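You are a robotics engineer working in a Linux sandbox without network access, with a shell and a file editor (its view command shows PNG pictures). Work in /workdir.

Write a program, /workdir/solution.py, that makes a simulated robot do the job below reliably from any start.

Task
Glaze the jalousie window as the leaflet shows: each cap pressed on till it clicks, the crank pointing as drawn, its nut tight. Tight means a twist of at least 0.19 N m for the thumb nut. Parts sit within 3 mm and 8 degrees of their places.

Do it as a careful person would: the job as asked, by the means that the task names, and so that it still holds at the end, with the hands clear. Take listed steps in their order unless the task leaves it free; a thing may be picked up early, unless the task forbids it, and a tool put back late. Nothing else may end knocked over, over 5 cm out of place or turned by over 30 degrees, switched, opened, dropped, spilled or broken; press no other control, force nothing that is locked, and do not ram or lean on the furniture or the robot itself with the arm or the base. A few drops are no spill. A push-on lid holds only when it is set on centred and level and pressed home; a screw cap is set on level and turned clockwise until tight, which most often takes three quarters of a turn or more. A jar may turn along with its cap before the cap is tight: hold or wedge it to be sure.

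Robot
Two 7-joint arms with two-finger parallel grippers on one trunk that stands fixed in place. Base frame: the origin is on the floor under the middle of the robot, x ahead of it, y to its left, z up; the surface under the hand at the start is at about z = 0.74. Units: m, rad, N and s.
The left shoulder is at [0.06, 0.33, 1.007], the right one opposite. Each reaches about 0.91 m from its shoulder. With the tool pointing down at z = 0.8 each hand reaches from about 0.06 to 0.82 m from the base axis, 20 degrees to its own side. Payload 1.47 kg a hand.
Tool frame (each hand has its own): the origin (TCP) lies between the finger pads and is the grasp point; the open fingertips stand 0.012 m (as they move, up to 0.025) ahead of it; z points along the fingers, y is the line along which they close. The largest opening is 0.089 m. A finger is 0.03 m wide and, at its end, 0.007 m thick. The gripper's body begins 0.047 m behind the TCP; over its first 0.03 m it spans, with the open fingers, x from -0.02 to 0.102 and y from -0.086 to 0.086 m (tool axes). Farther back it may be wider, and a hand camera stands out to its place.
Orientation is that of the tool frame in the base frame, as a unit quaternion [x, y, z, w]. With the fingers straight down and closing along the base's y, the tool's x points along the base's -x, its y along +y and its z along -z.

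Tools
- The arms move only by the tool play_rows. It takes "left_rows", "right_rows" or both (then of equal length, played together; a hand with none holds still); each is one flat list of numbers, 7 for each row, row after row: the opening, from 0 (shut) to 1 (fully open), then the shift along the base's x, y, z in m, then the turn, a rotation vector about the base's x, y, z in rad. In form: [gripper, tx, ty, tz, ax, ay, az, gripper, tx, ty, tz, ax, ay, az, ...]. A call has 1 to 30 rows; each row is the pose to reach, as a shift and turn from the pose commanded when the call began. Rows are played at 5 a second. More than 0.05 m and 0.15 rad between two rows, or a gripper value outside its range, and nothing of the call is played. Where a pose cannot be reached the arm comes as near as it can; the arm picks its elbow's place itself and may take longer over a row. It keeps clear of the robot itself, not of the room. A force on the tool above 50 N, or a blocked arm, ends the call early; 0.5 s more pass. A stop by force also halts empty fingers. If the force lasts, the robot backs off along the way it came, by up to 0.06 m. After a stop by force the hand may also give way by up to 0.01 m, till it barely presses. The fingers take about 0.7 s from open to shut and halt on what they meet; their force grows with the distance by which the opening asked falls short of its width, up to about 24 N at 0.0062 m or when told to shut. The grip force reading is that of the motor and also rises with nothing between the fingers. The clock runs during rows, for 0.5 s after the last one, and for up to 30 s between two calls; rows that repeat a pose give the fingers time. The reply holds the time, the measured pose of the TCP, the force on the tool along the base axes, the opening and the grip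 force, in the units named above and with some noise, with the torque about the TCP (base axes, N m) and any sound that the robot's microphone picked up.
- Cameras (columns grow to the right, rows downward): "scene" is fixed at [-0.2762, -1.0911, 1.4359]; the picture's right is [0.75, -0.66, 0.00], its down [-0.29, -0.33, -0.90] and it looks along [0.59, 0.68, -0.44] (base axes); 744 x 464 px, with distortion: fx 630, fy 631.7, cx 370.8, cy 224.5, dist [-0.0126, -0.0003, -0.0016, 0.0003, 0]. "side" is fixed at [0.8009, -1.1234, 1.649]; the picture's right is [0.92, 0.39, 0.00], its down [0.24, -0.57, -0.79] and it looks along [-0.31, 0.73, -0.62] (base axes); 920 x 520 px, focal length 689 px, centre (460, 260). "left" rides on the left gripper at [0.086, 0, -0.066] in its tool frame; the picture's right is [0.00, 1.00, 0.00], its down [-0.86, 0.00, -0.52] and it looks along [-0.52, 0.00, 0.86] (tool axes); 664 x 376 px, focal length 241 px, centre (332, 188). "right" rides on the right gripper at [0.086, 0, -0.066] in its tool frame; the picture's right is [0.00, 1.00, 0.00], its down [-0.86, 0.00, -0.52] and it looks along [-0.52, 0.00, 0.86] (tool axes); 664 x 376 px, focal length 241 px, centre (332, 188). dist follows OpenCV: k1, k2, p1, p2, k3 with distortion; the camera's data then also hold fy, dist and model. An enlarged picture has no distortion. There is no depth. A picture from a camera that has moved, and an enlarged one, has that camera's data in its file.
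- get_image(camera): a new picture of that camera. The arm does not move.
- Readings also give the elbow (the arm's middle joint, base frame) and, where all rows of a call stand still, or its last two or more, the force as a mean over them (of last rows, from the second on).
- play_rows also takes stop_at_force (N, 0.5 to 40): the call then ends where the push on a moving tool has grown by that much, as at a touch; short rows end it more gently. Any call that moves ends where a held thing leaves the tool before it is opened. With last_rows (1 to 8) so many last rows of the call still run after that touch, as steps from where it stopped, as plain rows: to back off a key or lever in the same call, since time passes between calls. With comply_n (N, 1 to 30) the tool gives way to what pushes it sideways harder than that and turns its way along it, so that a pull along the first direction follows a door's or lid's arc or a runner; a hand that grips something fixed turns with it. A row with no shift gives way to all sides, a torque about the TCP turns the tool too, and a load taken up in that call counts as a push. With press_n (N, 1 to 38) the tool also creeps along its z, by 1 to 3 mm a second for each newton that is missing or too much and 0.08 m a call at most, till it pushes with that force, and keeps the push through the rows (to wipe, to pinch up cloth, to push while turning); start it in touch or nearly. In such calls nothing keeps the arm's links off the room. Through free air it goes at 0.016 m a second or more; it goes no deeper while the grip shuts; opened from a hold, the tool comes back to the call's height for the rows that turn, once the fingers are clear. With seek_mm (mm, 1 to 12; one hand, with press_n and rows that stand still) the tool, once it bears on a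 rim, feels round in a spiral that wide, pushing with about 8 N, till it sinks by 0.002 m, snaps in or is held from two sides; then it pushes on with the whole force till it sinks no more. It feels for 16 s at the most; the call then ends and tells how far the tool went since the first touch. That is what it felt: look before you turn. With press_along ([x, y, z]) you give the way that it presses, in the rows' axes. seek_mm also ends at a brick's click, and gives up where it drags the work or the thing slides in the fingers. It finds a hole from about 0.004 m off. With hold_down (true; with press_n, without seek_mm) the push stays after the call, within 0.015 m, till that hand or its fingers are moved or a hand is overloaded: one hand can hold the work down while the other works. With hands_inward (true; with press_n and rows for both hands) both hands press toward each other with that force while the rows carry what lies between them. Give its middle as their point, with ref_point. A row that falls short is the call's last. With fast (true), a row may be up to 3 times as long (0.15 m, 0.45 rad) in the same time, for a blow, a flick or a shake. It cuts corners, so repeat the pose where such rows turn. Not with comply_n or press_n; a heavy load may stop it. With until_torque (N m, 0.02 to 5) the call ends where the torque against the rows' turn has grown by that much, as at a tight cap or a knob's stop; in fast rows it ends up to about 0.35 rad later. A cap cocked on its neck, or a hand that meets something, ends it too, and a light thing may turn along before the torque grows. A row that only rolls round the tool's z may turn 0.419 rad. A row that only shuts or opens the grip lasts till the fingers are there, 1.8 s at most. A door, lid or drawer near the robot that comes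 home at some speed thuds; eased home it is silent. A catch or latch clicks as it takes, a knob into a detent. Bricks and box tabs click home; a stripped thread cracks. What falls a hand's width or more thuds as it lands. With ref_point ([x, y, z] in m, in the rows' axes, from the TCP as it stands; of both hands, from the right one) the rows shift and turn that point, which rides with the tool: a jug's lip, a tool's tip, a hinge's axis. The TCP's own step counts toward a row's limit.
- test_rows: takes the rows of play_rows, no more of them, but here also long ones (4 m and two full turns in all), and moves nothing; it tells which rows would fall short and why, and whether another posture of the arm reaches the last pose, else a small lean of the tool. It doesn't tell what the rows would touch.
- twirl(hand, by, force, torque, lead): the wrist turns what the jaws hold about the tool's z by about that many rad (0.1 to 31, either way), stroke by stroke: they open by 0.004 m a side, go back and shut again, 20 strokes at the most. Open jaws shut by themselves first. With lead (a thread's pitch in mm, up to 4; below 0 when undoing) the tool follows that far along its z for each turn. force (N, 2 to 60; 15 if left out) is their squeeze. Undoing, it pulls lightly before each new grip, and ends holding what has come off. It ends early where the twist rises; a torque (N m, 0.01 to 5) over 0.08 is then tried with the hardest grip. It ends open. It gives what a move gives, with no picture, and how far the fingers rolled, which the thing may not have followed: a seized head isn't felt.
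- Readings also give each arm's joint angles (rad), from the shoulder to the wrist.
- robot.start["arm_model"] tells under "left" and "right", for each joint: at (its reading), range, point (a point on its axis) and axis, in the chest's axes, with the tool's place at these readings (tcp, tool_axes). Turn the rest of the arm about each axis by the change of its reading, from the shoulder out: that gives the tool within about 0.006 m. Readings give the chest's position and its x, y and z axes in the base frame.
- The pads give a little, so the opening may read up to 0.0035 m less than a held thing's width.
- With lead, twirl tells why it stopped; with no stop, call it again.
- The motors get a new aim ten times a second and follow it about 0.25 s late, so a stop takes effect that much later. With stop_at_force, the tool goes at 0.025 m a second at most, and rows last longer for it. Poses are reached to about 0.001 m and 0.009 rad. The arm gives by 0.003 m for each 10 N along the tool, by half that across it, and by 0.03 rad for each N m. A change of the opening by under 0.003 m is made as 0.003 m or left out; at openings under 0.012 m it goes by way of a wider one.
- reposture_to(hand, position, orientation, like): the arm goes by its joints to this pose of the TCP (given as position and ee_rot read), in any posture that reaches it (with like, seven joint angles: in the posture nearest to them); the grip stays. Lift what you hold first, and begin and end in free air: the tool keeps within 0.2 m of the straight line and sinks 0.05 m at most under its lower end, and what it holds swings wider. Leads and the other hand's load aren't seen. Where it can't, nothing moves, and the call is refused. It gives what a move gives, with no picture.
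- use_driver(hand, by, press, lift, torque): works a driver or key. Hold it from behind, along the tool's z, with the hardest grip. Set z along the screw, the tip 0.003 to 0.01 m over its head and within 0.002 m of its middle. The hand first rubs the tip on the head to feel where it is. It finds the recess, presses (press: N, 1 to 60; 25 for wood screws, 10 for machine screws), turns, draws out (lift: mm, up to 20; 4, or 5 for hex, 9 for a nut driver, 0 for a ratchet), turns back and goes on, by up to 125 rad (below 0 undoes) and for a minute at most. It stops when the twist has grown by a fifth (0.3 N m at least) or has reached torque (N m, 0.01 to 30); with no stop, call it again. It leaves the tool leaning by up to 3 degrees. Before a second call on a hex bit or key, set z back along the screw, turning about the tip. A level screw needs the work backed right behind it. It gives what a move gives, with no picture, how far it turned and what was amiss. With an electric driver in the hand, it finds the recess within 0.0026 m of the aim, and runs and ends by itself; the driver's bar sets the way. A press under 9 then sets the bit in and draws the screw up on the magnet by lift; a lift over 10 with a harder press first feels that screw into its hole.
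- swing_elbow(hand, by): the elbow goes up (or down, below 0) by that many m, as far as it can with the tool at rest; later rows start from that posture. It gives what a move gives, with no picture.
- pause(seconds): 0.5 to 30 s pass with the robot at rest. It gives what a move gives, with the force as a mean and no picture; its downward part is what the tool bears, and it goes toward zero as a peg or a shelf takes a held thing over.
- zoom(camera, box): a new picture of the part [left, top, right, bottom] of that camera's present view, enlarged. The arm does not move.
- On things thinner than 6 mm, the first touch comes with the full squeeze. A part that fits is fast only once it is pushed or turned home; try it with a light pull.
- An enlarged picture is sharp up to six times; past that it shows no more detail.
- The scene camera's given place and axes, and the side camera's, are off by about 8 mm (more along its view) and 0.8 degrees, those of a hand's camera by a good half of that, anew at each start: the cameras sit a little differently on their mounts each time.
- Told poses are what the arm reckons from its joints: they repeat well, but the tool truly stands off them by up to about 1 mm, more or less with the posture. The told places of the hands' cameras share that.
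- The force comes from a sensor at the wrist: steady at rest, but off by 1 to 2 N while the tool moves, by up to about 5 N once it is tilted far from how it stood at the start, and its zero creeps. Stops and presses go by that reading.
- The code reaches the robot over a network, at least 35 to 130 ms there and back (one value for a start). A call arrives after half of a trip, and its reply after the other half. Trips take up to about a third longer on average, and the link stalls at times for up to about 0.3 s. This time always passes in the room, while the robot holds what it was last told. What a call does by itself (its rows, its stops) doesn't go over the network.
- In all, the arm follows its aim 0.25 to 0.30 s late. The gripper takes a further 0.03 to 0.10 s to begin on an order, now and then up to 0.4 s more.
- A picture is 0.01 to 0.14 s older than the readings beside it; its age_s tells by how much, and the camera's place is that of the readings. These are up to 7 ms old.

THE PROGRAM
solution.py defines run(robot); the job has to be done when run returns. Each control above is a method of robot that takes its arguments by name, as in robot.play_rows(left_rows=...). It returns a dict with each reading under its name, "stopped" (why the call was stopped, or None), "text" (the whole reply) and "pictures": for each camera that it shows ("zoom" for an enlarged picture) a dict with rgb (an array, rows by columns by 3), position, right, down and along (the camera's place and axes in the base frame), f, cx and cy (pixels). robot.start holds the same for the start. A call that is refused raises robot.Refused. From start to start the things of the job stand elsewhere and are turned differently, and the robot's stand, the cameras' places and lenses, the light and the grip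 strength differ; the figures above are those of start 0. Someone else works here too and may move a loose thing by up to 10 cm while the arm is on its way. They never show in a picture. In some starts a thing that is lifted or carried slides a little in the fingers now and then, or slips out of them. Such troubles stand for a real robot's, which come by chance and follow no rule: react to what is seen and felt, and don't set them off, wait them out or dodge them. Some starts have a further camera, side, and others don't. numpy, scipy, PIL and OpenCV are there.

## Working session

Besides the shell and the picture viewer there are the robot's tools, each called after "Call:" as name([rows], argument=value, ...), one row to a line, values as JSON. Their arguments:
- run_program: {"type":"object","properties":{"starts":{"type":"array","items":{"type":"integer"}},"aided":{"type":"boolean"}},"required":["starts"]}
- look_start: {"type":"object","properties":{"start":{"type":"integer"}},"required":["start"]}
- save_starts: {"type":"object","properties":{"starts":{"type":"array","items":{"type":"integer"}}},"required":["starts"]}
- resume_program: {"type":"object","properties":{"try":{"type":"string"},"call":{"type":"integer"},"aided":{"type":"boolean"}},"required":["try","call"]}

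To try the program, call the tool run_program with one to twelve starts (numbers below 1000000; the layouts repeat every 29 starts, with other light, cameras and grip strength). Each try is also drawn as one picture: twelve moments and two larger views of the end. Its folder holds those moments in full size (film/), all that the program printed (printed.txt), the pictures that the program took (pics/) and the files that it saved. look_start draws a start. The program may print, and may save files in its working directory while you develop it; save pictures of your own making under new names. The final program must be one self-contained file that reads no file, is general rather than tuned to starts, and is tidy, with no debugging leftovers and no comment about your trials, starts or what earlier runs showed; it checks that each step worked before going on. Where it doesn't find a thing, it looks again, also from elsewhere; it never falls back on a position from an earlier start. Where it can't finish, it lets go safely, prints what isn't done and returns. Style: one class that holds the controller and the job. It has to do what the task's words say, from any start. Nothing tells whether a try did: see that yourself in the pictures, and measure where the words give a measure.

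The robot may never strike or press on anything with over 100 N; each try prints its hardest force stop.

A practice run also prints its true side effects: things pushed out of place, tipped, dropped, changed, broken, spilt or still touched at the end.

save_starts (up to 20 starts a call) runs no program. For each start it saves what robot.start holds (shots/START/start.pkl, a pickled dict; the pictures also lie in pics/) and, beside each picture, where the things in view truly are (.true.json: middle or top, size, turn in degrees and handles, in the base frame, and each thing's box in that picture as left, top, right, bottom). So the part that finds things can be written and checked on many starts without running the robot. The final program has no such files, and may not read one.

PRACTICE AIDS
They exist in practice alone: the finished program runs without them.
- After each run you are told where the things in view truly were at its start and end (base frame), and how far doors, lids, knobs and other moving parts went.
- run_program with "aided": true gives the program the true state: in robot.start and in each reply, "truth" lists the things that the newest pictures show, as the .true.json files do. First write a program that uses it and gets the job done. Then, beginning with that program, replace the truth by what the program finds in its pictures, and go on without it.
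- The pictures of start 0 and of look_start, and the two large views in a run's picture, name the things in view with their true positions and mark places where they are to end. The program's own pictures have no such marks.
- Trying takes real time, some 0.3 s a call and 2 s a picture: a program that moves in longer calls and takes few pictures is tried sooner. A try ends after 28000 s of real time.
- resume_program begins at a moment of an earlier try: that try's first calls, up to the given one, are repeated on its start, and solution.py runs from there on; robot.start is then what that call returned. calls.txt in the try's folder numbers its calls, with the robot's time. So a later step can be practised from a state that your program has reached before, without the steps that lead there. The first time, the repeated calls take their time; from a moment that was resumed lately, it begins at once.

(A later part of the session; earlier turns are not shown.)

```bash
cd /workdir; cat src/d_plan.py src/e_ctrl.py
```

```text
# ---------------------------------------------------------------- room for the hand, and grasps

MARGINS = (0.0012, 0.0025, 0.005, 0.012)


@lru_cache(maxsize=None)
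def hand_points(millimetres):
    """Points all over the hand at this opening, in the tool frame."""
    points = []
    for s in [*finger_solids(millimetres / 1000), *HAND_BODY]:
        spacing = 0.004 if s.top[0, 2] > 0 else 0.011
        corners = np.array([s.bottom, s.top])[:, (0, 1, 3, 2)].reshape(2, 2, 2, 3)
        steps = [np.linspace(0, 1, 2 + int(np.linalg.norm(np.diff(corners, axis=a), axis=3).max() / spacing)) for a in range(3)]
        solid = np.einsum("ai,bj,ck,ijkd->abcd", *[np.c_[1 - t, t] for t in steps], corners)
        skin = np.ones(solid.shape[:3], bool)
        skin[1:-1, 1:-1, 1:-1] = False
        points.append(solid[skin])
    return np.vstack(points)


def relief_cells(points):
    return np.clip(np.round((points[:, :2] + (0.1, 1.0)) * 1000), 0, (1399, 1999)).astype(np.int32)


def make_relief(solids, table):
    """Height maps (millimetres) of the solids on the table, grown by each of the margins."""
    maps = np.full((len(MARGINS), 1400, 2000), int(1000 * table), np.int16)
    for corners in sorted((np.vstack([s.bottom, s.top]) for s in solids), key=lambda c: c[:, 2].max()):
        hull = cv2.convexHull(relief_cells(corners)[:, ::-1].copy())
        for heights, margin in zip(maps, MARGINS):
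            top = int(1000 * (corners[:, 2].max() + margin))
            cv2.fillConvexPoly(heights, hull, top)
            cv2.polylines(heights, [hull], True, top, int(2000 * margin))
    return maps


def room(relief, points):
    """How many of the margins the points keep from all that is under them: 0 where they would touch."""
    rows, columns = relief_cells(points).T
    return int((relief[:, rows, columns] <= 1000 * points[:, 2]).all(1).sum())


def hand_room(relief, tool, opening):
    return room(relief, apply(tool, hand_points(round(1000 * opening))))


def grasp(spot, heading, skew, pitch, slide, floor, width, across, cost):
    """Fingers round spot on a part, their lowest corner at floor; skew turns the part as they shut."""
    tip_height = floor + 0.015 * abs(np.sin(pitch))
    axes = upright(0, pitch)
    tips = np.array([slide + (spot[2] - tip_height) * np.tan(pitch), 0, tip_height])
    local = pose(tips - tip_of(width) * axes[:, 2], axes)
    return Record(tool=flat(*spot[:2], 0, heading + skew) @ local, held=inverse(flat(*spot[:2], 0, heading) @ local),
                  pitch=pitch, slide=slide, width=width, across=across, cost=cost)


@lru_cache(maxsize=None)
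def grasps(kind):
    """All ways to take a small part, best first."""
    found = []
    for pitch, slide in product(np.array([-20, -10, 0, 10, 20, 30, 40, 50]) * DEG, (0, -0.004, 0.004, -0.008, 0.008)):
        cost = abs(pitch - (0 if kind == "nut" else 20 * DEG)) * 3 + (slide / 0.006) ** 2 + 2 * (pitch > 45 * DEG)
        if kind == "cap":
            for face, skew in product(range(4), np.array([0, -12, 12, -24, 24, -33, 33]) * DEG):
                width, other = (0.02, 0.023) if face % 2 == 0 else (0.023, 0.02)
                found.append(grasp((0, 0, 0.011), face * 90 * DEG, skew, pitch, slide, 0.0035, width,
                                   width * np.cos(skew) + other * abs(np.sin(skew)), cost + 0.6 * (face % 2) + 5 * abs(skew)))
        elif kind == "nut":
            found += [grasp((0, 0, 0.011), h * 15 * DEG, 0, pitch, slide, 0.0035, 0.025, 0.025, cost) for h in range(24)]
        else:
            if slide == 0:
                for x, heading, skew in product((0, 0.012, 0.024, 0.036), (0, np.pi), np.array([0, -10, 10]) * DEG):
                    width = 0.024 - 0.13 * max(0, x - 0.012)
                    found.append(grasp((x, 0, 0.008), heading, skew, pitch, 0, 0.0025, width, width + 0.04 * abs(skew),
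                                       cost + 30 * abs(x - 0.024) + 5 * abs(skew)))
            found += [grasp((0.062, 0, 0.026), h * 30 * DEG, 0, pitch, slide, 0.015, 0.015, 0.015, cost + 4) for h in range(12)]
    return sorted(found, key=lambda g: g.cost)


# ---------------------------------------------------------------- the controller and the job

class Trouble(Exception):
    """A step went wrong in a way that the step itself cannot mend."""


class Glazier:
    def __init__(self, robot):
        self.robot = robot
        self.reading = robot.start
        self.grip = {hand: 1.0 for hand in SIDE}
        self.mount_error = {hand: np.zeros(6) for hand in SIDE}
        chest = np.array(robot.start["chest position"])
        self.shoulder = {hand: chest + robot.start["arm_model"][hand]["point"][1] for hand in SIDE}
        self.table = TABLE
        self.frame = self.leaflet = self.holder = None
        self.loose = []         # the small parts that lie on the table
        self.racked = []        # the slats that stand in the holder
        self.fitted = []        # all that is on the window
        self.load = {}          # for each hand that holds a part: that part, with its place in the tool frame

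    # ------------------------------------------------------------ readings and moves

    def tool(self, hand):
        return pose(self.reading[hand + "_position"], Rotation.from_quat(self.reading[hand + "_ee_rot"]).as_matrix())

    def opening(self, hand):
        return self.reading[hand + "_grip_width"]

    def wrist_roll(self, hand, tool):
        """Roughly what the last joint reads at this pose."""
        away = tool[:3, 3] - 0.2 * tool[:3, 2] - self.shoulder[hand]
        return wrap(SIDE[hand] * (lean_and_spin(tool[:3, :3])[1] - np.arctan2(away[1], away[0])) - np.pi)

    def stretch(self, hand, tool):
        """The least distance from the shoulder to the wrist at this pose."""
        away = tool[:3, 3] - 0.247 * tool[:3, 2] - self.shoulder[hand]
        along = away @ tool[:3, 2]
        return np.hypot(along, np.sqrt(max(0, away @ away - along ** 2)) - 0.076)

    def reaches(self, hand, tool):
        """Whether the hand gets to this pose, coming down from the height at which it travels."""
        above = raised(tool, max(0, self.table + TRAVEL_HEIGHT - tool[2, 3]))
        return (max(self.stretch(hand, tool), self.stretch(hand, above)) < ARM_STRETCH
                and abs(self.wrist_roll(hand, tool)) < 2.6)

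    def within_reach(self, hand, tool):
        """This pose, drawn toward the shoulder as far as the arm needs."""
        while self.stretch(hand, tool) > ARM_STRETCH - 0.02:
            tool = shift(*0.01 * unit(self.shoulder[hand] - tool[:3, 3])[:2]) @ tool
        return tool

    def rows_to(self, hand, goals, step=0.045, swing=0.14):
        """The poses, one a row, that lead through goals without winding the wrist past its stop."""
        here, poses = self.tool(hand), []
        joint = self.reading[hand + "_joint angles"][6]
        roll = joint + wrap(self.wrist_roll(hand, here) - joint)
        for goal in goals:
            (lean0, spin0), (lean1, spin1) = lean_and_spin(here[:3, :3]), lean_and_spin(goal[:3, :3])
            spin = wrap(spin1 - spin0)
            goal_roll = roll + wrap(self.wrist_roll(hand, goal) - roll)
            if abs(spin) > 0.3 or abs(goal_roll) > 2.9:
                goal_roll = self.wrist_roll(hand, goal)
                spin += 2 * np.pi * np.round((SIDE[hand] * (goal_roll - roll) - spin) / (2 * np.pi))
            way = goal[:3, 3] - here[:3, 3]
            count = 1 + int(max(np.linalg.norm(way) / step, (abs(spin) + np.linalg.norm(lean1 - lean0)) / swing))
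            for part in np.arange(1, count + 1) / count:
                poses.append(pose(here[:3, 3] + part * way, turn(*lean0 + part * (lean1 - lean0))
                                  @ turn(z=spin0 + part * spin) @ FINGERS_DOWN))
            here, roll = goal, goal_roll
        return poses

    def play(self, hand, poses, **options):
        """Plays poses as rows from where the tool stands; returns why the call stopped, or None."""
        here = self.tool(hand)
        rows = [[self.grip[hand], *(p[:3, 3] - here[:3, 3]), *rotation_between(here, p)] for p in poses]
        self.reading = self.robot.play_rows(**{hand + "_rows": np.ravel(rows).tolist()}, **options)
        return self.reading["stopped"]

    def move(self, hand, *goals, step=0.045, brisk=False):
        """Moves through goals in free air."""
        poses = self.rows_to(hand, goals, *((0.055, 0.25) if brisk else (step,)))
        while poses:
            count = 1
            while count < min(30, len(poses)) and np.linalg.norm(rotation_between(self.tool(hand), poses[count])) < 2.9:
                count += 1
            if self.play(hand, poses[:count], fast=brisk) or distance(self.tool(hand), poses[count - 1]) > 0.012:
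                raise Trouble(f"the {hand} hand did not get through: {self.reading['stopped'] or 'out of reach'}")
            poses = poses[count:]

    def settle(self, hand, goal):
        """Moves to a nearby goal and takes up what the arm leaves of the way."""
        for _ in range(3):
            self.move(hand, goal, step=0.025)
            if distance(self.tool(hand), goal) < 0.0007 and np.linalg.norm(rotation_between(self.tool(hand), goal)) < 0.006:
                break

    def feel(self, hand, goal, force, step=0.004, **options):
        """Moves straight toward goal till the push has grown by force; returns whether it has."""
        poses = self.rows_to(hand, [goal], max(step, distance(self.tool(hand), goal) / 29))
        return bool(self.play(hand, poses, stop_at_force=force, **options))

    def set_grip(self, hand, opening):
        self.grip[hand] = float(np.clip(opening / WIDEST, 0, 1))
        self.play(hand, [self.tool(hand)])

    def travel(self, hand, goal):
        """Goes up, across over everything on the table, and down to goal."""
        here, relief = self.tool(hand), self.relief()
        glass = hand in self.load and self.load[hand].kind == "slat"
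        for level in self.table + TRAVEL_HEIGHT + 0.08 * glass + np.arange(5) * 0.04:
            up, over = (raised(p, max(0, level - p[2, 3])) for p in (here, goal))
            across = self.rows_to(hand, [up, over])[len(self.rows_to(hand, [up])):-1]
            if all(hand_room(relief, p, self.grip[hand] * WIDEST) == len(MARGINS) for p in across):
                break
        self.move(hand, *([up, up] if up[2, 3] > here[2, 3] + 0.01 else []), over,
                  *([over, goal] if over[2, 3] > goal[2, 3] else []), brisk=not glass)

    def make_way(self, hand):
        """Takes the hand back to its own side."""
        rest = pose((0.36, SIDE[hand] * 0.52, self.table + 0.33), upright(0, 20 * DEG))
        if distance(self.tool(hand), rest) > 0.05:
            self.travel(hand, rest)

    # ------------------------------------------------------------ cameras

    def look(self, hand, points=None):
        """A picture of the hand's camera, enlarged round points if they are given."""
        size = np.array([664, 376])
        box = [0, 0, *size]
        if points is not None:
            camera = self.tool(hand) @ CAMERA_MOUNT @ twist(self.mount_error[hand])
            pixels = project(Record(camera=camera, f=241.4, centre=size / 2), points)
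            half = size / 2 * np.clip((np.ptp(pixels, axis=0) / size).max(), 1 / 6, 1)
            middle = np.clip((pixels.max(0) + pixels.min(0)) / 2, half, size - half)
            box = [*(middle - half), *(middle + half)]
        if box[2] - box[0] > 640:
            picture = self.robot.get_image(camera=hand)["pictures"][hand]
        else:
            picture = self.robot.zoom(camera=hand, box=[round(float(b), 1) for b in box])["pictures"]["zoom"]
        return make_view(picture, self.mount_error[hand], self.opening(hand))

    def look_at(self, hand, kind, place, around=0.012):
        corners = apply(place, SHAPES[kind].points)
        return self.look(hand, np.vstack([corners + offset for offset in grid([around, around, 0], 2)]))

    def look_down(self, hand, x, y, height):
        """A picture from straight above this point of the table, or from as near to there as the arm gets."""
        axes = upright(0, CAMERA_SLANT)
        self.travel(hand, self.within_reach(hand, pose((x, y, self.table + height) - axes @ CAMERA_MOUNT[:3, 3], axes)))
        return self.look(hand)

    # ------------------------------------------------------------ what stands where

    def solids(self, without=None):
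        """All that is known to stand on the table."""
        solids = [] if self.frame is None else moved(self.frame, FRAME_BULK)
        solids += [] if self.leaflet is None else moved(self.leaflet, LEAFLET)
        solids += [] if self.holder is None else moved(self.holder, [HOLDER])
        for part in self.loose + self.racked + self.fitted:
            solids += [] if part is without else moved(part.place, SHAPES[part.kind].solids)
        return solids

    def relief(self, without=None):
        return make_relief(self.solids(without), self.table)

    def calibrate_camera(self, hand):
        """Finds the camera's mount from pictures of the fingers, wide open and nearly shut."""
        views = []
        for opening, sides in ((0.035, [(-1, 1)]), (WIDEST, [(-1,), (1,)])):
            self.set_grip(hand, opening)
            self.reading = self.robot.pause(seconds=0.5)
            for side in sides:
                corners = [(x, s * (opening / 2 + y), tip_of(opening) + z)
                           for s, x, y, z in product(side, (-0.02, 0.02), (-0.004, 0.024), (0.004, -0.055))]
                views.append(self.look(hand, apply(self.tool(hand), corners)))
        result = calibrate(views)
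        if result.merit < 0.25:
            raise Trouble(f"the {hand} camera does not show its fingers well")
        self.mount_error[hand] = result.mount_error
        return views

    def find_window(self):
        """Calibrates both cameras and finds the frame and the leaflet."""
        fingers, wide = {}, {}
        for hand, y in (("left", 0.45), ("right", -0.05)):
            self.look_down(hand, 0.55, y, 0.47)
            fingers[hand], wide[hand] = self.calibrate_camera(hand), self.look(hand)
        frame = find_frame(list(wide.values()), self.table).place
        for hand, x, y in (("left", 0.02, 0.24), ("right", 0.06, -0.1)):
            view = self.look_down(hand, *apply(frame, (x, y, 0))[:2], 0.42)
            found = fit([view], FRAME, frame, [0.01, 0.01, 0.005, 0, 0, 0.03], (0.014, 0.006, 0.003),
                        tries=grid([0.008, 0.008, 0.006, 0, 0, 0.025], 5))
            if found.merit < 0.18:
                raise Trouble("the window frame is not in sight")
            result = calibrate(fingers[hand], [wide[hand], view], found.place, self.mount_error[hand])
            self.mount_error[hand], frame = result.mount_error, result.frame
            if hand == "left":
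                self.make_way(hand)
        self.frame, self.table = frame, frame[2, 3]
        leaflet = find_leaflet(view, frame)
        self.leaflet = leaflet.place if leaflet.merit > 0.5 else frame @ shift(0.2)

    def find_slats(self):
        """Finds the holder and the slats that still stand in it."""
        offsets = [slat.offset for slat in self.racked] if self.holder is not None else HOLDER_SLOTS
        guess = self.frame @ shift(0.04, 0.38) if self.holder is None else self.holder
        for height in (0.46, 0.40, 0.43, 0.37):
            view = self.look_down("left", *guess[:2, 3] + (0.02, 0), height)
            holder = find_holder(view, self.frame, offsets)
            centred, guess = distance(holder.place, guess) < 0.05, holder.place
            if centred and holder.merit > 0.3:
                self.holder, self.racked = holder.place, []
                for offset in offsets:
                    place = holder.place @ shift(0, offset, SLAT_REST)
                    self.racked.append(Record(kind="slat", place=place, offset=offset, colour=slat_colour(view, place)))
                return
        raise Trouble("the slats are not in sight")

    def sight_frame(self, views, near):
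        """The frame's place as these pictures show it, true above all round the pose near."""
        others = [s for part in self.racked + self.fitted for s in moved(part.place, SHAPES[part.kind].solids)]
        for hand, part in self.load.items():
            others += moved(self.tool(hand) @ part.held, SHAPES[part.kind].solids)
        frame = fit(views, FRAME, self.frame, [0.003, 0.003, 0.002, 0.004, 0.004, 0.004], (0.006, 0.003, 0.0015), others,
                    grid([0.003, 0.003, 0.002, 0, 0, 0], 5), near)
        return frame.place if frame.merit > 0.15 and frame.seen > 150 else self.frame

    def scan(self, hand, view):
        """Adds the small parts that this picture shows and that are not known yet."""
        correction = self.frame @ inverse(self.sight_frame([view], self.frame))
        view.camera = correction @ view.camera
        spots = spot_parts(view, self.table, outline(view, [*self.solids(), *view.screens], 1))
        for kind, guesses in spots:
            screens = self.solids()
            u, v = np.round(project(view, apply(guesses[0], (0, 0, 0.013)))).astype(int)
            if self.count(kind) < WANTED[kind] and not outline(view, screens, 1)[v, u]:
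                close = self.look_at(hand, kind, guesses[0], 0.02)
                close.camera = correction @ close.camera
                best = max((fit_lying(close, kind, guess, screens) for guess in guesses), key=lambda f: f.merit)
                if is_part(close, kind, best, screens):
                    self.loose.append(Record(kind=kind, place=flat(*best.place[:2, 3], self.table, yaw_of(best.place))))

    def count(self, kind):
        return sum(part.kind == kind for part in [*self.loose, *self.fitted, *self.load.values()])

    def survey(self):
        """Looks over the table, from one place after another, till all the small parts are found."""
        self.make_way("left")
        self.set_grip("right", WIDEST)
        for x, y in ((0, -0.05), (0.04, -0.4), (0.17, -0.14), (-0.12, -0.2), (0.06, -0.16), (-0.06, 0.08), (0.19, -0.3)):
            if all(self.count(kind) == number for kind, number in WANTED.items()):
                return
            self.scan("right", self.look_down("right", *apply(self.frame, (x, y, 0))[:2], 0.4))
```

```bash
cd /workdir; cat src/f_job.py hooks.py e2.py e3.py
```

```text
    # ------------------------------------------------------------ planning

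    def seat_room(self, hand, held, width, seats, relief):
        """Of these places for a held part, the one that leaves the hand most room, and that room."""
        tools = [seat @ inverse(held) for seat in seats]
        rooms = [hand_room(relief, tool, width + 0.008) if self.reaches(hand, tool) else 0 for tool in tools]
        return seats[int(np.argmax(rooms))], max(rooms)

    def plan_grasp(self, hand, part, relief, suits=lambda g: True, limit=np.inf):
        """The best grasp, cheaper than limit, that the hand reaches, has room for, and that suits what follows."""
        best = None
        if np.linalg.norm(part.place[:3, 3] - self.shoulder[hand]) > 0.97:
            return None
        for g in grasps(part.kind):
            if g.cost >= limit:
                break
            tool = part.place @ g.tool
            if not (self.reaches(hand, tool) and suits(g)):
                continue
            for gap, penalty in ((0.007, 0), (0.004, 1), (0.0025, 3)):
                cost = g.cost + penalty + 0.1 * abs(self.wrist_roll(hand, tool)) + (np.inf, 9, 3, 0.7, 0)[
                    hand_room(relief, tool, g.across + 2 * gap)]
                if cost < limit:
                    best, limit = Record(hand=hand, part=part, grasp=g, opening=g.across + 2 * gap, cost=cost), cost
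        return best

    def suiting(self, hand, kind, seats, relief):
        """A test of whether a grasp lets the hand put the part on one of the seats."""
        known = {}

        def suits(g):
            if kind == "nut" and (g.pitch or g.slide) or g.pitch > 45 * DEG or abs(g.slide) > 0.005 or g.width < 0.018:
                return False
            key = g.held.round(4).tobytes()
            if key not in known:
                known[key] = self.seat_room(hand, g.held, g.width, seats, relief)[1] >= 2
            return known[key]
        return suits

    def plan_direct(self, parts, seats):
        """The best way to take one of the parts so that it can go straight to one of the seats, or None."""
        best = None
        for part in parts:
            relief = self.relief(part)
            for hand in ("right", "left"):
                best = self.plan_grasp(hand, part, relief, self.suiting(hand, part.kind, seats, relief),
                                       np.inf if best is None else best.cost - 0.3) or best
        return best

    def plan_any(self, parts):
        plans = [self.plan_grasp(hand, part, self.relief(part)) for part in parts for hand in SIDE]
        return min(filter(None, plans), key=lambda p: p.cost + (p.hand == "left"), default=None)

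    def free_place(self, hand, part, seats=None):
        """A place on the open table where the hand can set its part down and, with seats, take it up for them."""
        relief = self.relief()
        size = 0.042 if part.kind == "crank" else 0.014
        patch = grid([1, 1, 0], 9) * (size + 0.022)
        patch = patch[np.linalg.norm(patch, axis=1) <= size + 0.0221] + 0.002 * UP
        spots = sorted(product(np.arange(-0.13, 0.2, 0.015), np.arange(-0.55, -0.25, 0.015)),
                       key=lambda s: np.hypot(s[0] + 0.04, s[1] + 0.2))
        for x, y in spots:
            middle = self.frame @ shift(x, y)
            if x - size < -0.15 or room(relief, apply(middle, patch)) == 0:
                continue
            for yaw in np.array([0, 180, 30, -150, -30, 150, 60, -120, 90, -90, -60, 120]) * DEG:
                place = middle @ flat(0, 0, 0, yaw) @ shift(-0.029 * (part.kind == "crank"))
                if self.seat_room(hand, part.held, part.width, [place], relief)[1] >= 3:
                    there = Record(kind=part.kind, place=place)
                    if seats is None or any(self.plan_grasp(h, there, relief, self.suiting(h, part.kind, seats, relief), 3.5)
                                            for h in SIDE):
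                        return place
        raise Trouble(f"there is no free place for the {part.kind}")

    # ------------------------------------------------------------ taking and setting down

    def forget(self, part):
        self.loose, self.racked = ([p for p in parts if p is not part] for parts in (self.loose, self.racked))

    def take(self, plan):
        """Checks that the part still lies there, grips it and lifts it clear."""
        hand, part, g = plan.hand, plan.part, plan.grasp
        self.make_way(OTHER[hand])
        self.grip[hand] = plan.opening / WIDEST
        screens, relief, tool = self.solids(part), self.relief(part), part.place @ g.tool
        points = apply(part.place, SHAPES[part.kind].points)
        points = points[points[:, 2] > self.table + 0.01]
        overhead = upright(0, CAMERA_SLANT)
        overhead = self.within_reach(hand, pose(points.mean(0) + 0.27 * UP - overhead @ CAMERA_MOUNT[:3, 3], overhead))
        hovers = [p for p in (raised(tool, h) for h in (0.035, 0.06, 0.09, 0.12, 0.16)) if hand_room(relief, p, plan.opening) >= 3]
        clear = [p for p in hovers if blocked(points, (p @ CAMERA_MOUNT)[:3, 3], screens).mean() < 0.2]
        self.travel(hand, clear[0] if clear else overhead)
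        view = self.look_at(hand, part.kind, part.place)
        found = fit_lying(view, part.kind, part.place, screens, 0.005)
        if not is_part(view, part.kind, found, screens) or distance(found.place, part.place) > 0.005:
            self.forget(part)
            raise Trouble(f"a {part.kind} is no longer where it lay")
        tool = found.place @ g.tool
        if not clear:
            self.travel(hand, raised(tool, 0.16))
        near = 0.022 if hand_room(relief, tool, plan.opening) >= 3 else self.tool(hand)[2, 3] - tool[2, 3]
        self.settle(hand, raised(tool, near))
        self.forget(part)
        if self.feel(hand, tool, 5) and self.tool(hand)[2, 3] > tool[2, 3] + 0.003:
            raise Trouble(f"the fingers touched something on the way down to a {part.kind}")
        held = inverse(self.tool(hand)) @ tool @ g.held
        self.set_grip(hand, 0)
        if not g.width - 0.005 < self.opening(hand) < g.width + 0.005:
            self.set_grip(hand, plan.opening)
            raise Trouble(f"the fingers did not shut on the {part.kind}")
        held[1, 3] = g.held[1, 3]
        self.load[hand] = Record(kind=part.kind, held=held, width=g.width)
        self.move(hand, raised(self.tool(hand), max(0.03, near)))

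    def check_load(self, hand, view):
        """Measures how the small part sits between the fingers."""
        part, tool = self.load[hand], self.tool(hand)
        place = tool @ part.held
        view.screens = moved(tool, finger_solids(part.width, -0.0008))
        pads = tool @ shift(z=tip_of(part.width) - 0.006)
        shape = SHAPES[part.kind]
        shape = Record(**{**vars(shape), "crease": shape.crease & (part.kind != "cap")})
        found = fit([view], shape, place, [0.002, 0.0005, 0.002, 0.004, 0.04, 0.004], (0.005, 0.002, 0.001, 0.0006),
                    tries=grid([0.004, 0, 0.004, 0, 0.15, 0], 7), pivot=pads)
        if found.merit < 0.15:
            raise Trouble(f"the {part.kind} does not sit in the fingers as it should")
        part.held = inverse(tool) @ found.place

    def let_go(self, hand, rise, gap=0.005):
        """Opens the fingers by gap on each side and rises; returns the part, placed as it was last held."""
        part = self.load.pop(hand)
        part.place = self.tool(hand) @ part.held
        self.set_grip(hand, part.width + 2 * gap)
        self.move(hand, raised(self.tool(hand), rise))
        return part

    def set_down(self, hand, seats=None):
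        """Puts the small part in the hand on the open table."""
        part = self.load[hand]
        place = self.free_place(hand, part, seats)
        self.travel(hand, raised(place, 0.03) @ inverse(part.held))
        self.check_load(hand, self.look_at(hand, part.kind, self.tool(hand) @ part.held, 0.008))
        self.move(hand, raised(place, 0.008) @ inverse(part.held))
        self.feel(hand, raised(place, -0.003) @ inverse(part.held), 2.5, 0.0015)
        self.let_go(hand, 0.04)
        self.loose.append(Record(kind=part.kind, place=place))

    def in_frame(self, part):
        return (abs(apply(inverse(self.frame), part.place[:3, 3])[:2]) < FRAME_HALF).all()

    def clear_frame(self):
        """Moves the small parts that lie within the frame out of it, since the slats would shut them in."""
        while any(map(self.in_frame, self.loose)):
            plan = self.plan_any([part for part in self.loose if self.in_frame(part)])
            if plan is None:
                raise Trouble("a part in the frame is out of the fingers' reach")
            self.take(plan)
            self.set_down(plan.hand)

    # ------------------------------------------------------------ slats

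    def take_slat(self, colour, seat):
        """Lifts a slat of this colour out of the holder with the left hand, gripped so that it can go on to seat."""
        slat = next(s for s in self.racked if s.colour == colour)
        for pitch in np.arange(20, 46, 5) * DEG:
            g = grasp((0, 0, SLAT_HEIGHT - 0.012), 0, 0, pitch, 0, SLAT_HEIGHT - 0.032, 0.006, 0.006, 0)
            if all(self.stretch("left", raised(p, 0.14) @ g.tool) < ARM_STRETCH - 0.005 for p in (slat.place, seat)):
                break
        self.grip["left"] = 0.026 / WIDEST
        self.travel("left", raised(slat.place, 0.11) @ g.tool)
        view = self.look("left")
        found = fit([view], SHAPES["slat"], slat.place, [0.004, 0.004, 0.0005, 0.01, 0.002, 0.02], (0.006, 0.003, 0.0015),
                    self.solids(slat), grid([0.005, 0.004, 0, 0, 0, 0.02], 5), slat.place @ shift(z=SLAT_HEIGHT))
        if found.merit < 0.25 or distance(found.place, slat.place) > 0.008 or slat_colour(view, found.place) != colour:
            raise Trouble(f"the {colour} slat is no longer where it stood")
        place = flat(*apply(found.place, (0, 0, SLAT_HEIGHT))[:2], slat.place[2, 3], yaw_of(found.place))
        self.settle("left", raised(place, 0.04) @ g.tool)
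        if self.feel("left", place @ g.tool, 5):
            raise Trouble("the fingers touched something on the way down to a slat")
        self.set_grip("left", 0)
        if not 0.002 < self.opening("left") < 0.009:
            self.set_grip("left", 0.026)
            raise Trouble("the fingers did not shut on the slat")
        self.forget(slat)
        self.load["left"] = Record(kind="slat", held=g.held, width=0.006, colour=colour)
        self.move("left", raised(self.tool("left"), 0.05), step=0.015)

    def slat_from_side(self, place, loose):
        """Where the right camera, from the side, sees a slat relative to the frame; None if it is not about at place."""
        view = self.look("right", apply(place, list(product((-0.135, 0.135), (0,), (-0.03, 0.11)))))
        view.screens += moved(self.tool("left"), [*finger_solids(self.opening("left"), 0.003), *HAND_BODY])
        frame = self.sight_frame([view], place)
        guess = frame @ inverse(self.frame) @ place
        found = fit([view], SHAPES["slat"], guess, [loose, 0.001, loose, 0.005, 10 * loose, 0.005], (2 * loose, 0.005, 0.002),
                    moved(frame, FRAME_BULK), grid([1.5 * loose, 0, 1.5 * loose, 0, 10 * loose, 0], 9), guess @ shift(z=0.085))
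        return inverse(frame) @ found.place if found.merit > 0.25 else None

    def line_up_slat(self, slot):
        """Brings the slat over its slot by both cameras; returns the frame's place as the left hand finds it."""
        slat, over = self.load["left"], shift(0, SLOTS[slot], CLIP_TOP)
        self.travel("left", self.frame @ raised(over, 0.04) @ inverse(slat.held))
        frame = self.sight_frame([self.look("left")], self.frame @ over)
        for loose, height in ((0.012, 0.012), (0.003, 0.005)):
            seen = self.slat_from_side(self.tool("left") @ slat.held, loose)
            if seen is None:
                raise Trouble("the slat does not sit in the fingers as it should")
            known = inverse(frame) @ self.tool("left") @ slat.held
            known[:3, :3] = known[:3, :3] @ turn(y=rotation_between(known, seen)[1])
            known[(0, 2), 3] = seen[(0, 2), 3]
            slat.held = inverse(self.tool("left")) @ frame @ known
            self.settle("left", frame @ raised(over, height) @ inverse(slat.held))
        return frame

    def fit_slat(self, slot):
        """Takes a slat to its slot and lowers it into the clips, with the right camera watching from the side."""
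        seat = shift(0, SLOTS[slot], SLAT_SEAT)
        axes = turn(x=40 * DEG) @ upright(0, CAMERA_SLANT)
        self.grip["right"] = 1.0
        self.travel("right", self.frame @ pose((0, SLOTS[slot] - 0.33, 0.33) - axes @ CAMERA_MOUNT[:3, 3], axes))
        self.take_slat(SLAT_COLOURS[slot], self.frame @ seat)
        frame, slat = self.line_up_slat(slot), self.load["left"]
        for height, force, step in ((CLIP_TOP - 0.012, 5, 0.002), (SLAT_SEAT + 0.008, 12, 0.005), (SLAT_SEAT - 0.006, 5, 0.0015)):
            stop = self.feel("left", frame @ shift(0, SLOTS[slot], height) @ inverse(slat.held), force, step)
            print("  slat at", mm(inverse(frame @ seat) @ self.tool("left") @ slat.held), self.reading["left_force"], self.reading["left_ft_torque"])
            if stop:
                break
        depth = (inverse(frame) @ self.tool("left") @ slat.held)[2, 3]
        if depth > SLAT_SEAT + 0.004:
            raise Trouble("the slat does not go down its slot")
        self.let_go("left", 0.08, 0.008)
        seen = self.slat_from_side(self.frame @ seat, 0.003)
        print("seen", None if seen is None else mm(seen))
        self.fitted.append(Record(kind="slat", place=self.frame @ seat))

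    # ------------------------------------------------------------ caps, crank and nut

    def fetch(self, kind, seats):
        """Takes a part so that it can go on one of the seats, setting it down anew first if need be; returns the hand."""
        for _ in range(3):
            parts = [part for part in self.loose if part.kind == kind]
            plan = self.plan_direct(parts, seats)
            direct = plan is not None
            plan = plan or self.plan_any(parts)
            if plan is None:
                raise Trouble(f"no {kind} is in sight and in reach")
            self.take(plan)
            if direct:
                return plan.hand
            self.set_down(plan.hand, seats)
        raise Trouble(f"the {kind} cannot be gripped the right way")

    def aim(self, hand, seats, shape, mount, top):
        """Holds the part beside the shape that stands at mount, top high, and measures both; returns its seat."""
        part = self.load[hand]
        seat = self.seat_room(hand, part.held, part.width, seats, self.relief())[0]
        clear = self.table + top + 0.012 - seat[2, 3]
        tool = raised(seat, clear) @ inverse(part.held)
        self.travel(hand, shift(*-0.026 * unit(tool[:2, 0])) @ tool)
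        tip = apply(mount, shape.points[shape.points[:, 2].argmax()])
        frame = self.sight_frame([self.look(hand)], pose(tip))
        corners = apply(self.tool(hand) @ part.held, SHAPES[part.kind].points)
        view = self.look(hand, np.vstack([corners, *(tip + grid([0.018, 0.018, 0], 2))]))
        self.check_load(hand, view)
        screens = [s for p in self.fitted for s in moved(frame @ inverse(self.frame) @ p.place, SHAPES[p.kind].solids)]
        screens += moved(self.tool(hand) @ part.held, SHAPES[part.kind].solids)
        found = fit([view], shape, frame @ inverse(self.frame) @ mount, [0.001, 0.001, 0.0003, 0.002, 0.002, 0.002],
                    (0.002, 0.001, 0.0006), screens, pivot=pose(tip))
        return found.place @ inverse(mount) @ seat


# ================= development hooks
import os,time,pickle,sys,traceback
np.set_printoptions(precision=1,suppress=True,linewidth=200)
DEV=Record(n=0,t0=time.time(),views=[],g=None,calls=0,verbose=False)
def mm(T): return np.r_[T[:3,3]*1e3,Rotation.from_matrix(T[:3,:3]).as_rotvec()/DEG].round(1)
def dump(v): return dict(rgb=cv2.imencode('.png',v.rgb)[1],told=v.told,camera=v.camera,f=v.f,centre=v.centre,opening=v.opening)
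def show(v,items,tag):
    im=(255*(v.rgb[...,::-1]/255.)**.7).astype('uint8').copy()
    for m,T,*scr in items:
        for u in project(v,apply(T,m.points[visible(v,m,T,*scr)])): cv2.circle(im,tuple((u*16).astype(int)),12,(0,0,255),-1,cv2.LINE_AA,4)
    cv2.putText(im,tag,(4,16),0,.55,(255,255,0),2);DEV.n+=1;os.makedirs('fit',exist_ok=True);cv2.imwrite(f'fit/{DEV.n:03d}.jpg',im);return DEV.n
class Spy:
    def __init__(s,r): s.r=r;s.start=r.start;s.Refused=r.Refused
    def __getattr__(s,n):
        def call(**k):
            o=getattr(s.r,n)(**k);DEV.calls+=1
            if n not in('zoom','get_image'):
                snd=[l for l in o['text'].split('\n') if any(w in l.lower() for w in('sound','click','thud','heard','crack','short'))]
                if o.get('stopped') or snd or DEV.verbose or n=='twirl': print(f'   [{DEV.calls}] {n}',{a:b for a,b in k.items() if 'rows' not in a},'STOP' if o.get('stopped') else '',o.get('stopped') or '',(o['text'] if DEV.verbose>1 or n=='twirl' else snd))
            return o
        return call
_is_part=is_part
def is_part(v,kind,f,scr):
    r=_is_part(v,kind,f,scr);n=show(v,[(SHAPES[kind],f.place,scr)],f'{kind} {r} m{f.merit:.2f} g{getattr(f,"grey",-1):.2f} n{f.seen}')
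    print(f'   part#{n} {kind} {r} m{f.merit:.2f} g{getattr(f,"grey",-1):.2f} n{f.seen}',mm(f.place)[[0,1,2,5]]);return r
def save(g,name):
    pickle.dump({k:v for k,v in vars(g).items() if k not in('robot','reading')},open(f'{name}.pkl','wb'))
    print(f'== {name}: call {DEV.calls} t={g.reading["t"]:.0f} real={time.time()-DEV.t0:.0f}',flush=True)
def load(robot,f):
    g=Glazier.__new__(Glazier);vars(g).update(pickle.load(open(f,'rb')));g.robot=Spy(robot);g.reading=robot.start;return g

_LOG=open('log.txt','w')
_print=print
def print(*a,**k): _print(*a,file=_LOG,flush=True)
_fit=fit
def fit(views,shape,place,sigmas,reaches,screens=(),tries=None,pivot=None):
    r=_fit(views,shape,place,sigmas,reaches,screens,tries,pivot);who=sys._getframe(1).f_code.co_name
    if who not in('fit_lying','<genexpr>'):
        P=place if pivot is None else pivot
        n=show(views[-1],[(shape,r.place,screens)],f'{who} m{r.merit:.2f} n{r.seen}')
        print(f'   fit#{n} [{DEV.calls}] {who} m{r.merit:.2f} n{r.seen} d',mm(inverse(P)@r.place@inverse(place)@P))
        pickle.dump(dict(views=[dump(v) for v in views],place=place,found=r.place,pivot=pivot,screens=list(screens),vscreens=[v.screens for v in views]),open(f'fit/{n:03d}.pkl','wb'))
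    return r
def desc(p):
    g=p.grasp;T=p.part.place@g.tool;return f"{p.part.kind} at {mm(p.part.place)[[0,1,5]]} {p.hand} cost {p.cost:.1f} pitch {g.pitch/DEG:.0f} slide {g.slide*1e3:.0f} w {g.width*1e3:.0f} open {p.opening*1e3:.0f} head {wrap(lean_and_spin(T[:3,:3])[1]+np.pi)/DEG:.0f}"
_take=Glazier.take
def take(s,plan):
    print(f' take [{DEV.calls}]',desc(plan));_take(s,plan);print('   grip',round(s.opening(plan.hand)*1e3,1),s.reading[plan.hand+'_grasp_force'])
Glazier.take=take
def guarded(f):
    def run(robot):
        try: f(robot)
        except Exception: print(traceback.format_exc());_print(traceback.format_exc()[-300:])
        _print('real',round(time.time()-DEV.t0))
    return run
@guarded
def run(robot):
    g=Glazier(Spy(robot))
    g.find_window();save(g,'window');print(mm(g.frame),mm(inverse(g.frame)@g.leaflet),{h:(k*1e3).round(1) for h,k in g.mount_error.items()})
    g.find_slats();print(mm(g.holder),[s.colour for s in g.racked])
    g.survey();save(g,'survey');print({k:g.count(k) for k in WANTED})
    g.clear_frame();save(g,'clear')
    for k in range(4): g.fit_slat(k);save(g,f'slat{k}')
@guarded
def run(robot):
    g=load(robot,'/workdir/runs/009_start0/clear.pkl');DEV.calls=123
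    g.set_grip('left',.022);g.move('left',raised(g.tool('left'),.08));g.racked=g.racked[1:];g.fitted.append(Record(kind='slat',place=g.frame@shift(0,SLOTS[0],SLAT_SEAT)))
    for k in range(1,4):
        for i in range(3):
            try: g.fit_slat(k);break
            except Trouble as e:
                print('TROUBLE',e)
                if 'left the tool' not in str(e): raise
                s=g.load.pop('left');g.set_grip('left',.026);g.racked.append(g._last);g.racked.sort(key=lambda s:s.offset);g.find_slats()
        save(g,f'slat{k}')
    for slot,off in((3,(0,0)),(2,(.002,0)),(1,(0,.002))):
        mount=g.frame@shift(0,SLOTS[slot]);seat=mount@shift(CLIP_X,0,CAP_SEAT);seats=[seat,seat@flat(0,0,0,np.pi)]
        h=g.fetch('cap',seats);seat=g.aim(h,seats,CLIPS[1],mount,CLIP_TOP);p=g.load[h]
        T=shift(*off)@raised(seat,CLIP_TOP+.002-CAP_SEAT)@inverse(p.held)
        g.settle(h,raised(T,.006));g.settle(h,T);f0=np.array(g.reading[h+'_force'])
        for i in range(32):
            t=g.tool(h);g.play(h,[raised(t,-.001)]);f=np.array(g.reading[h+'_force'])-f0
            print('  ',i,(mm(inverse(seat)@g.tool(h)@p.held)+[0,0,108,0,0,0]),f,g.reading[h+'_ft_torque'],round(g.opening(h)*1e3,1))
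            if f[2]>32: break
        g.check_load(h,g.look_at(h,'cap',g.tool(h)@p.held,.008))
        g.move(h,raised(g.tool(h),.008)) if 0 else None
        g.reading=g.robot.play_rows(**{h+'_rows':[0,0,0,.007,0,0,0]});print(g.reading[h+'_force'])
        g.let_go(h,.03);v=g.look_at(h,'cap',seat);r=fit([v],SHAPES['cap'],seat,[.002,.002,.003,.03,.03,.03],(.004,.002,.001))
        g.fitted.append(Record(kind='cap',place=seat));save(g,f'cap{slot}')
_f=Glazier.forget
def forget(s,p): s._last=p;_f(s,p)
Glazier.forget=forget
```

```bash
cd /workdir; ls runs runs/012_start0 runs/012_start0/film; cat runs/012_start0/calls.txt | tail -5; ls v; head -c 2500 runs/012_start0/printed.txt; nproc; free -g
```

```text
runs:
002_start0
003_start0
004_start0
005_start0
006_start0
007_start0
007_start1
007_start11
007_start14
007_start4
007_start7
008_start0
008_start4
009_start0
010_start0
011_start0
012_start0

runs/012_start0:
calls.txt
cap2.pkl
cap3.pkl
film
film.png
fit
log.txt
pics
printed.txt
slat1.pkl
slat2.pkl
slat3.pkl
solution.py

runs/012_start0/film:
00_119s.png
01_133s.png
02_149s.png
03_166s.png
04_186s.png
05_209s.png
06_235s.png
07_264s.png
08_293s.png
09_327s.png
10_364s.png
11_394s.png
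342 391.9 s play_rows
343 392.8 s play_rows
344 393.6 s play_rows
345 394.4 s play_rows
346 394.5 s zoom
a.png
b.png
layouts.png
h,g.look_at(h,'cap',g.tool(h)@p.held,.008))
    ~~~~~~~~~~~~^^^^^^^^^^^^^^^^^^^^^^^^^^^^^^^^^^^^^^^^^^^^
  File "solution.py", line 1060, in check_load
    raise Trouble(f"the {part.kind} does not sit in the fingers as it should")
<run_path>.Trouble: the cap does not sit in the fingers as it should

real 471
2
               total        used        free      shared  buff/cache   available
Mem:               3           0           3           0           0           3
Swap:              0           0           0
```

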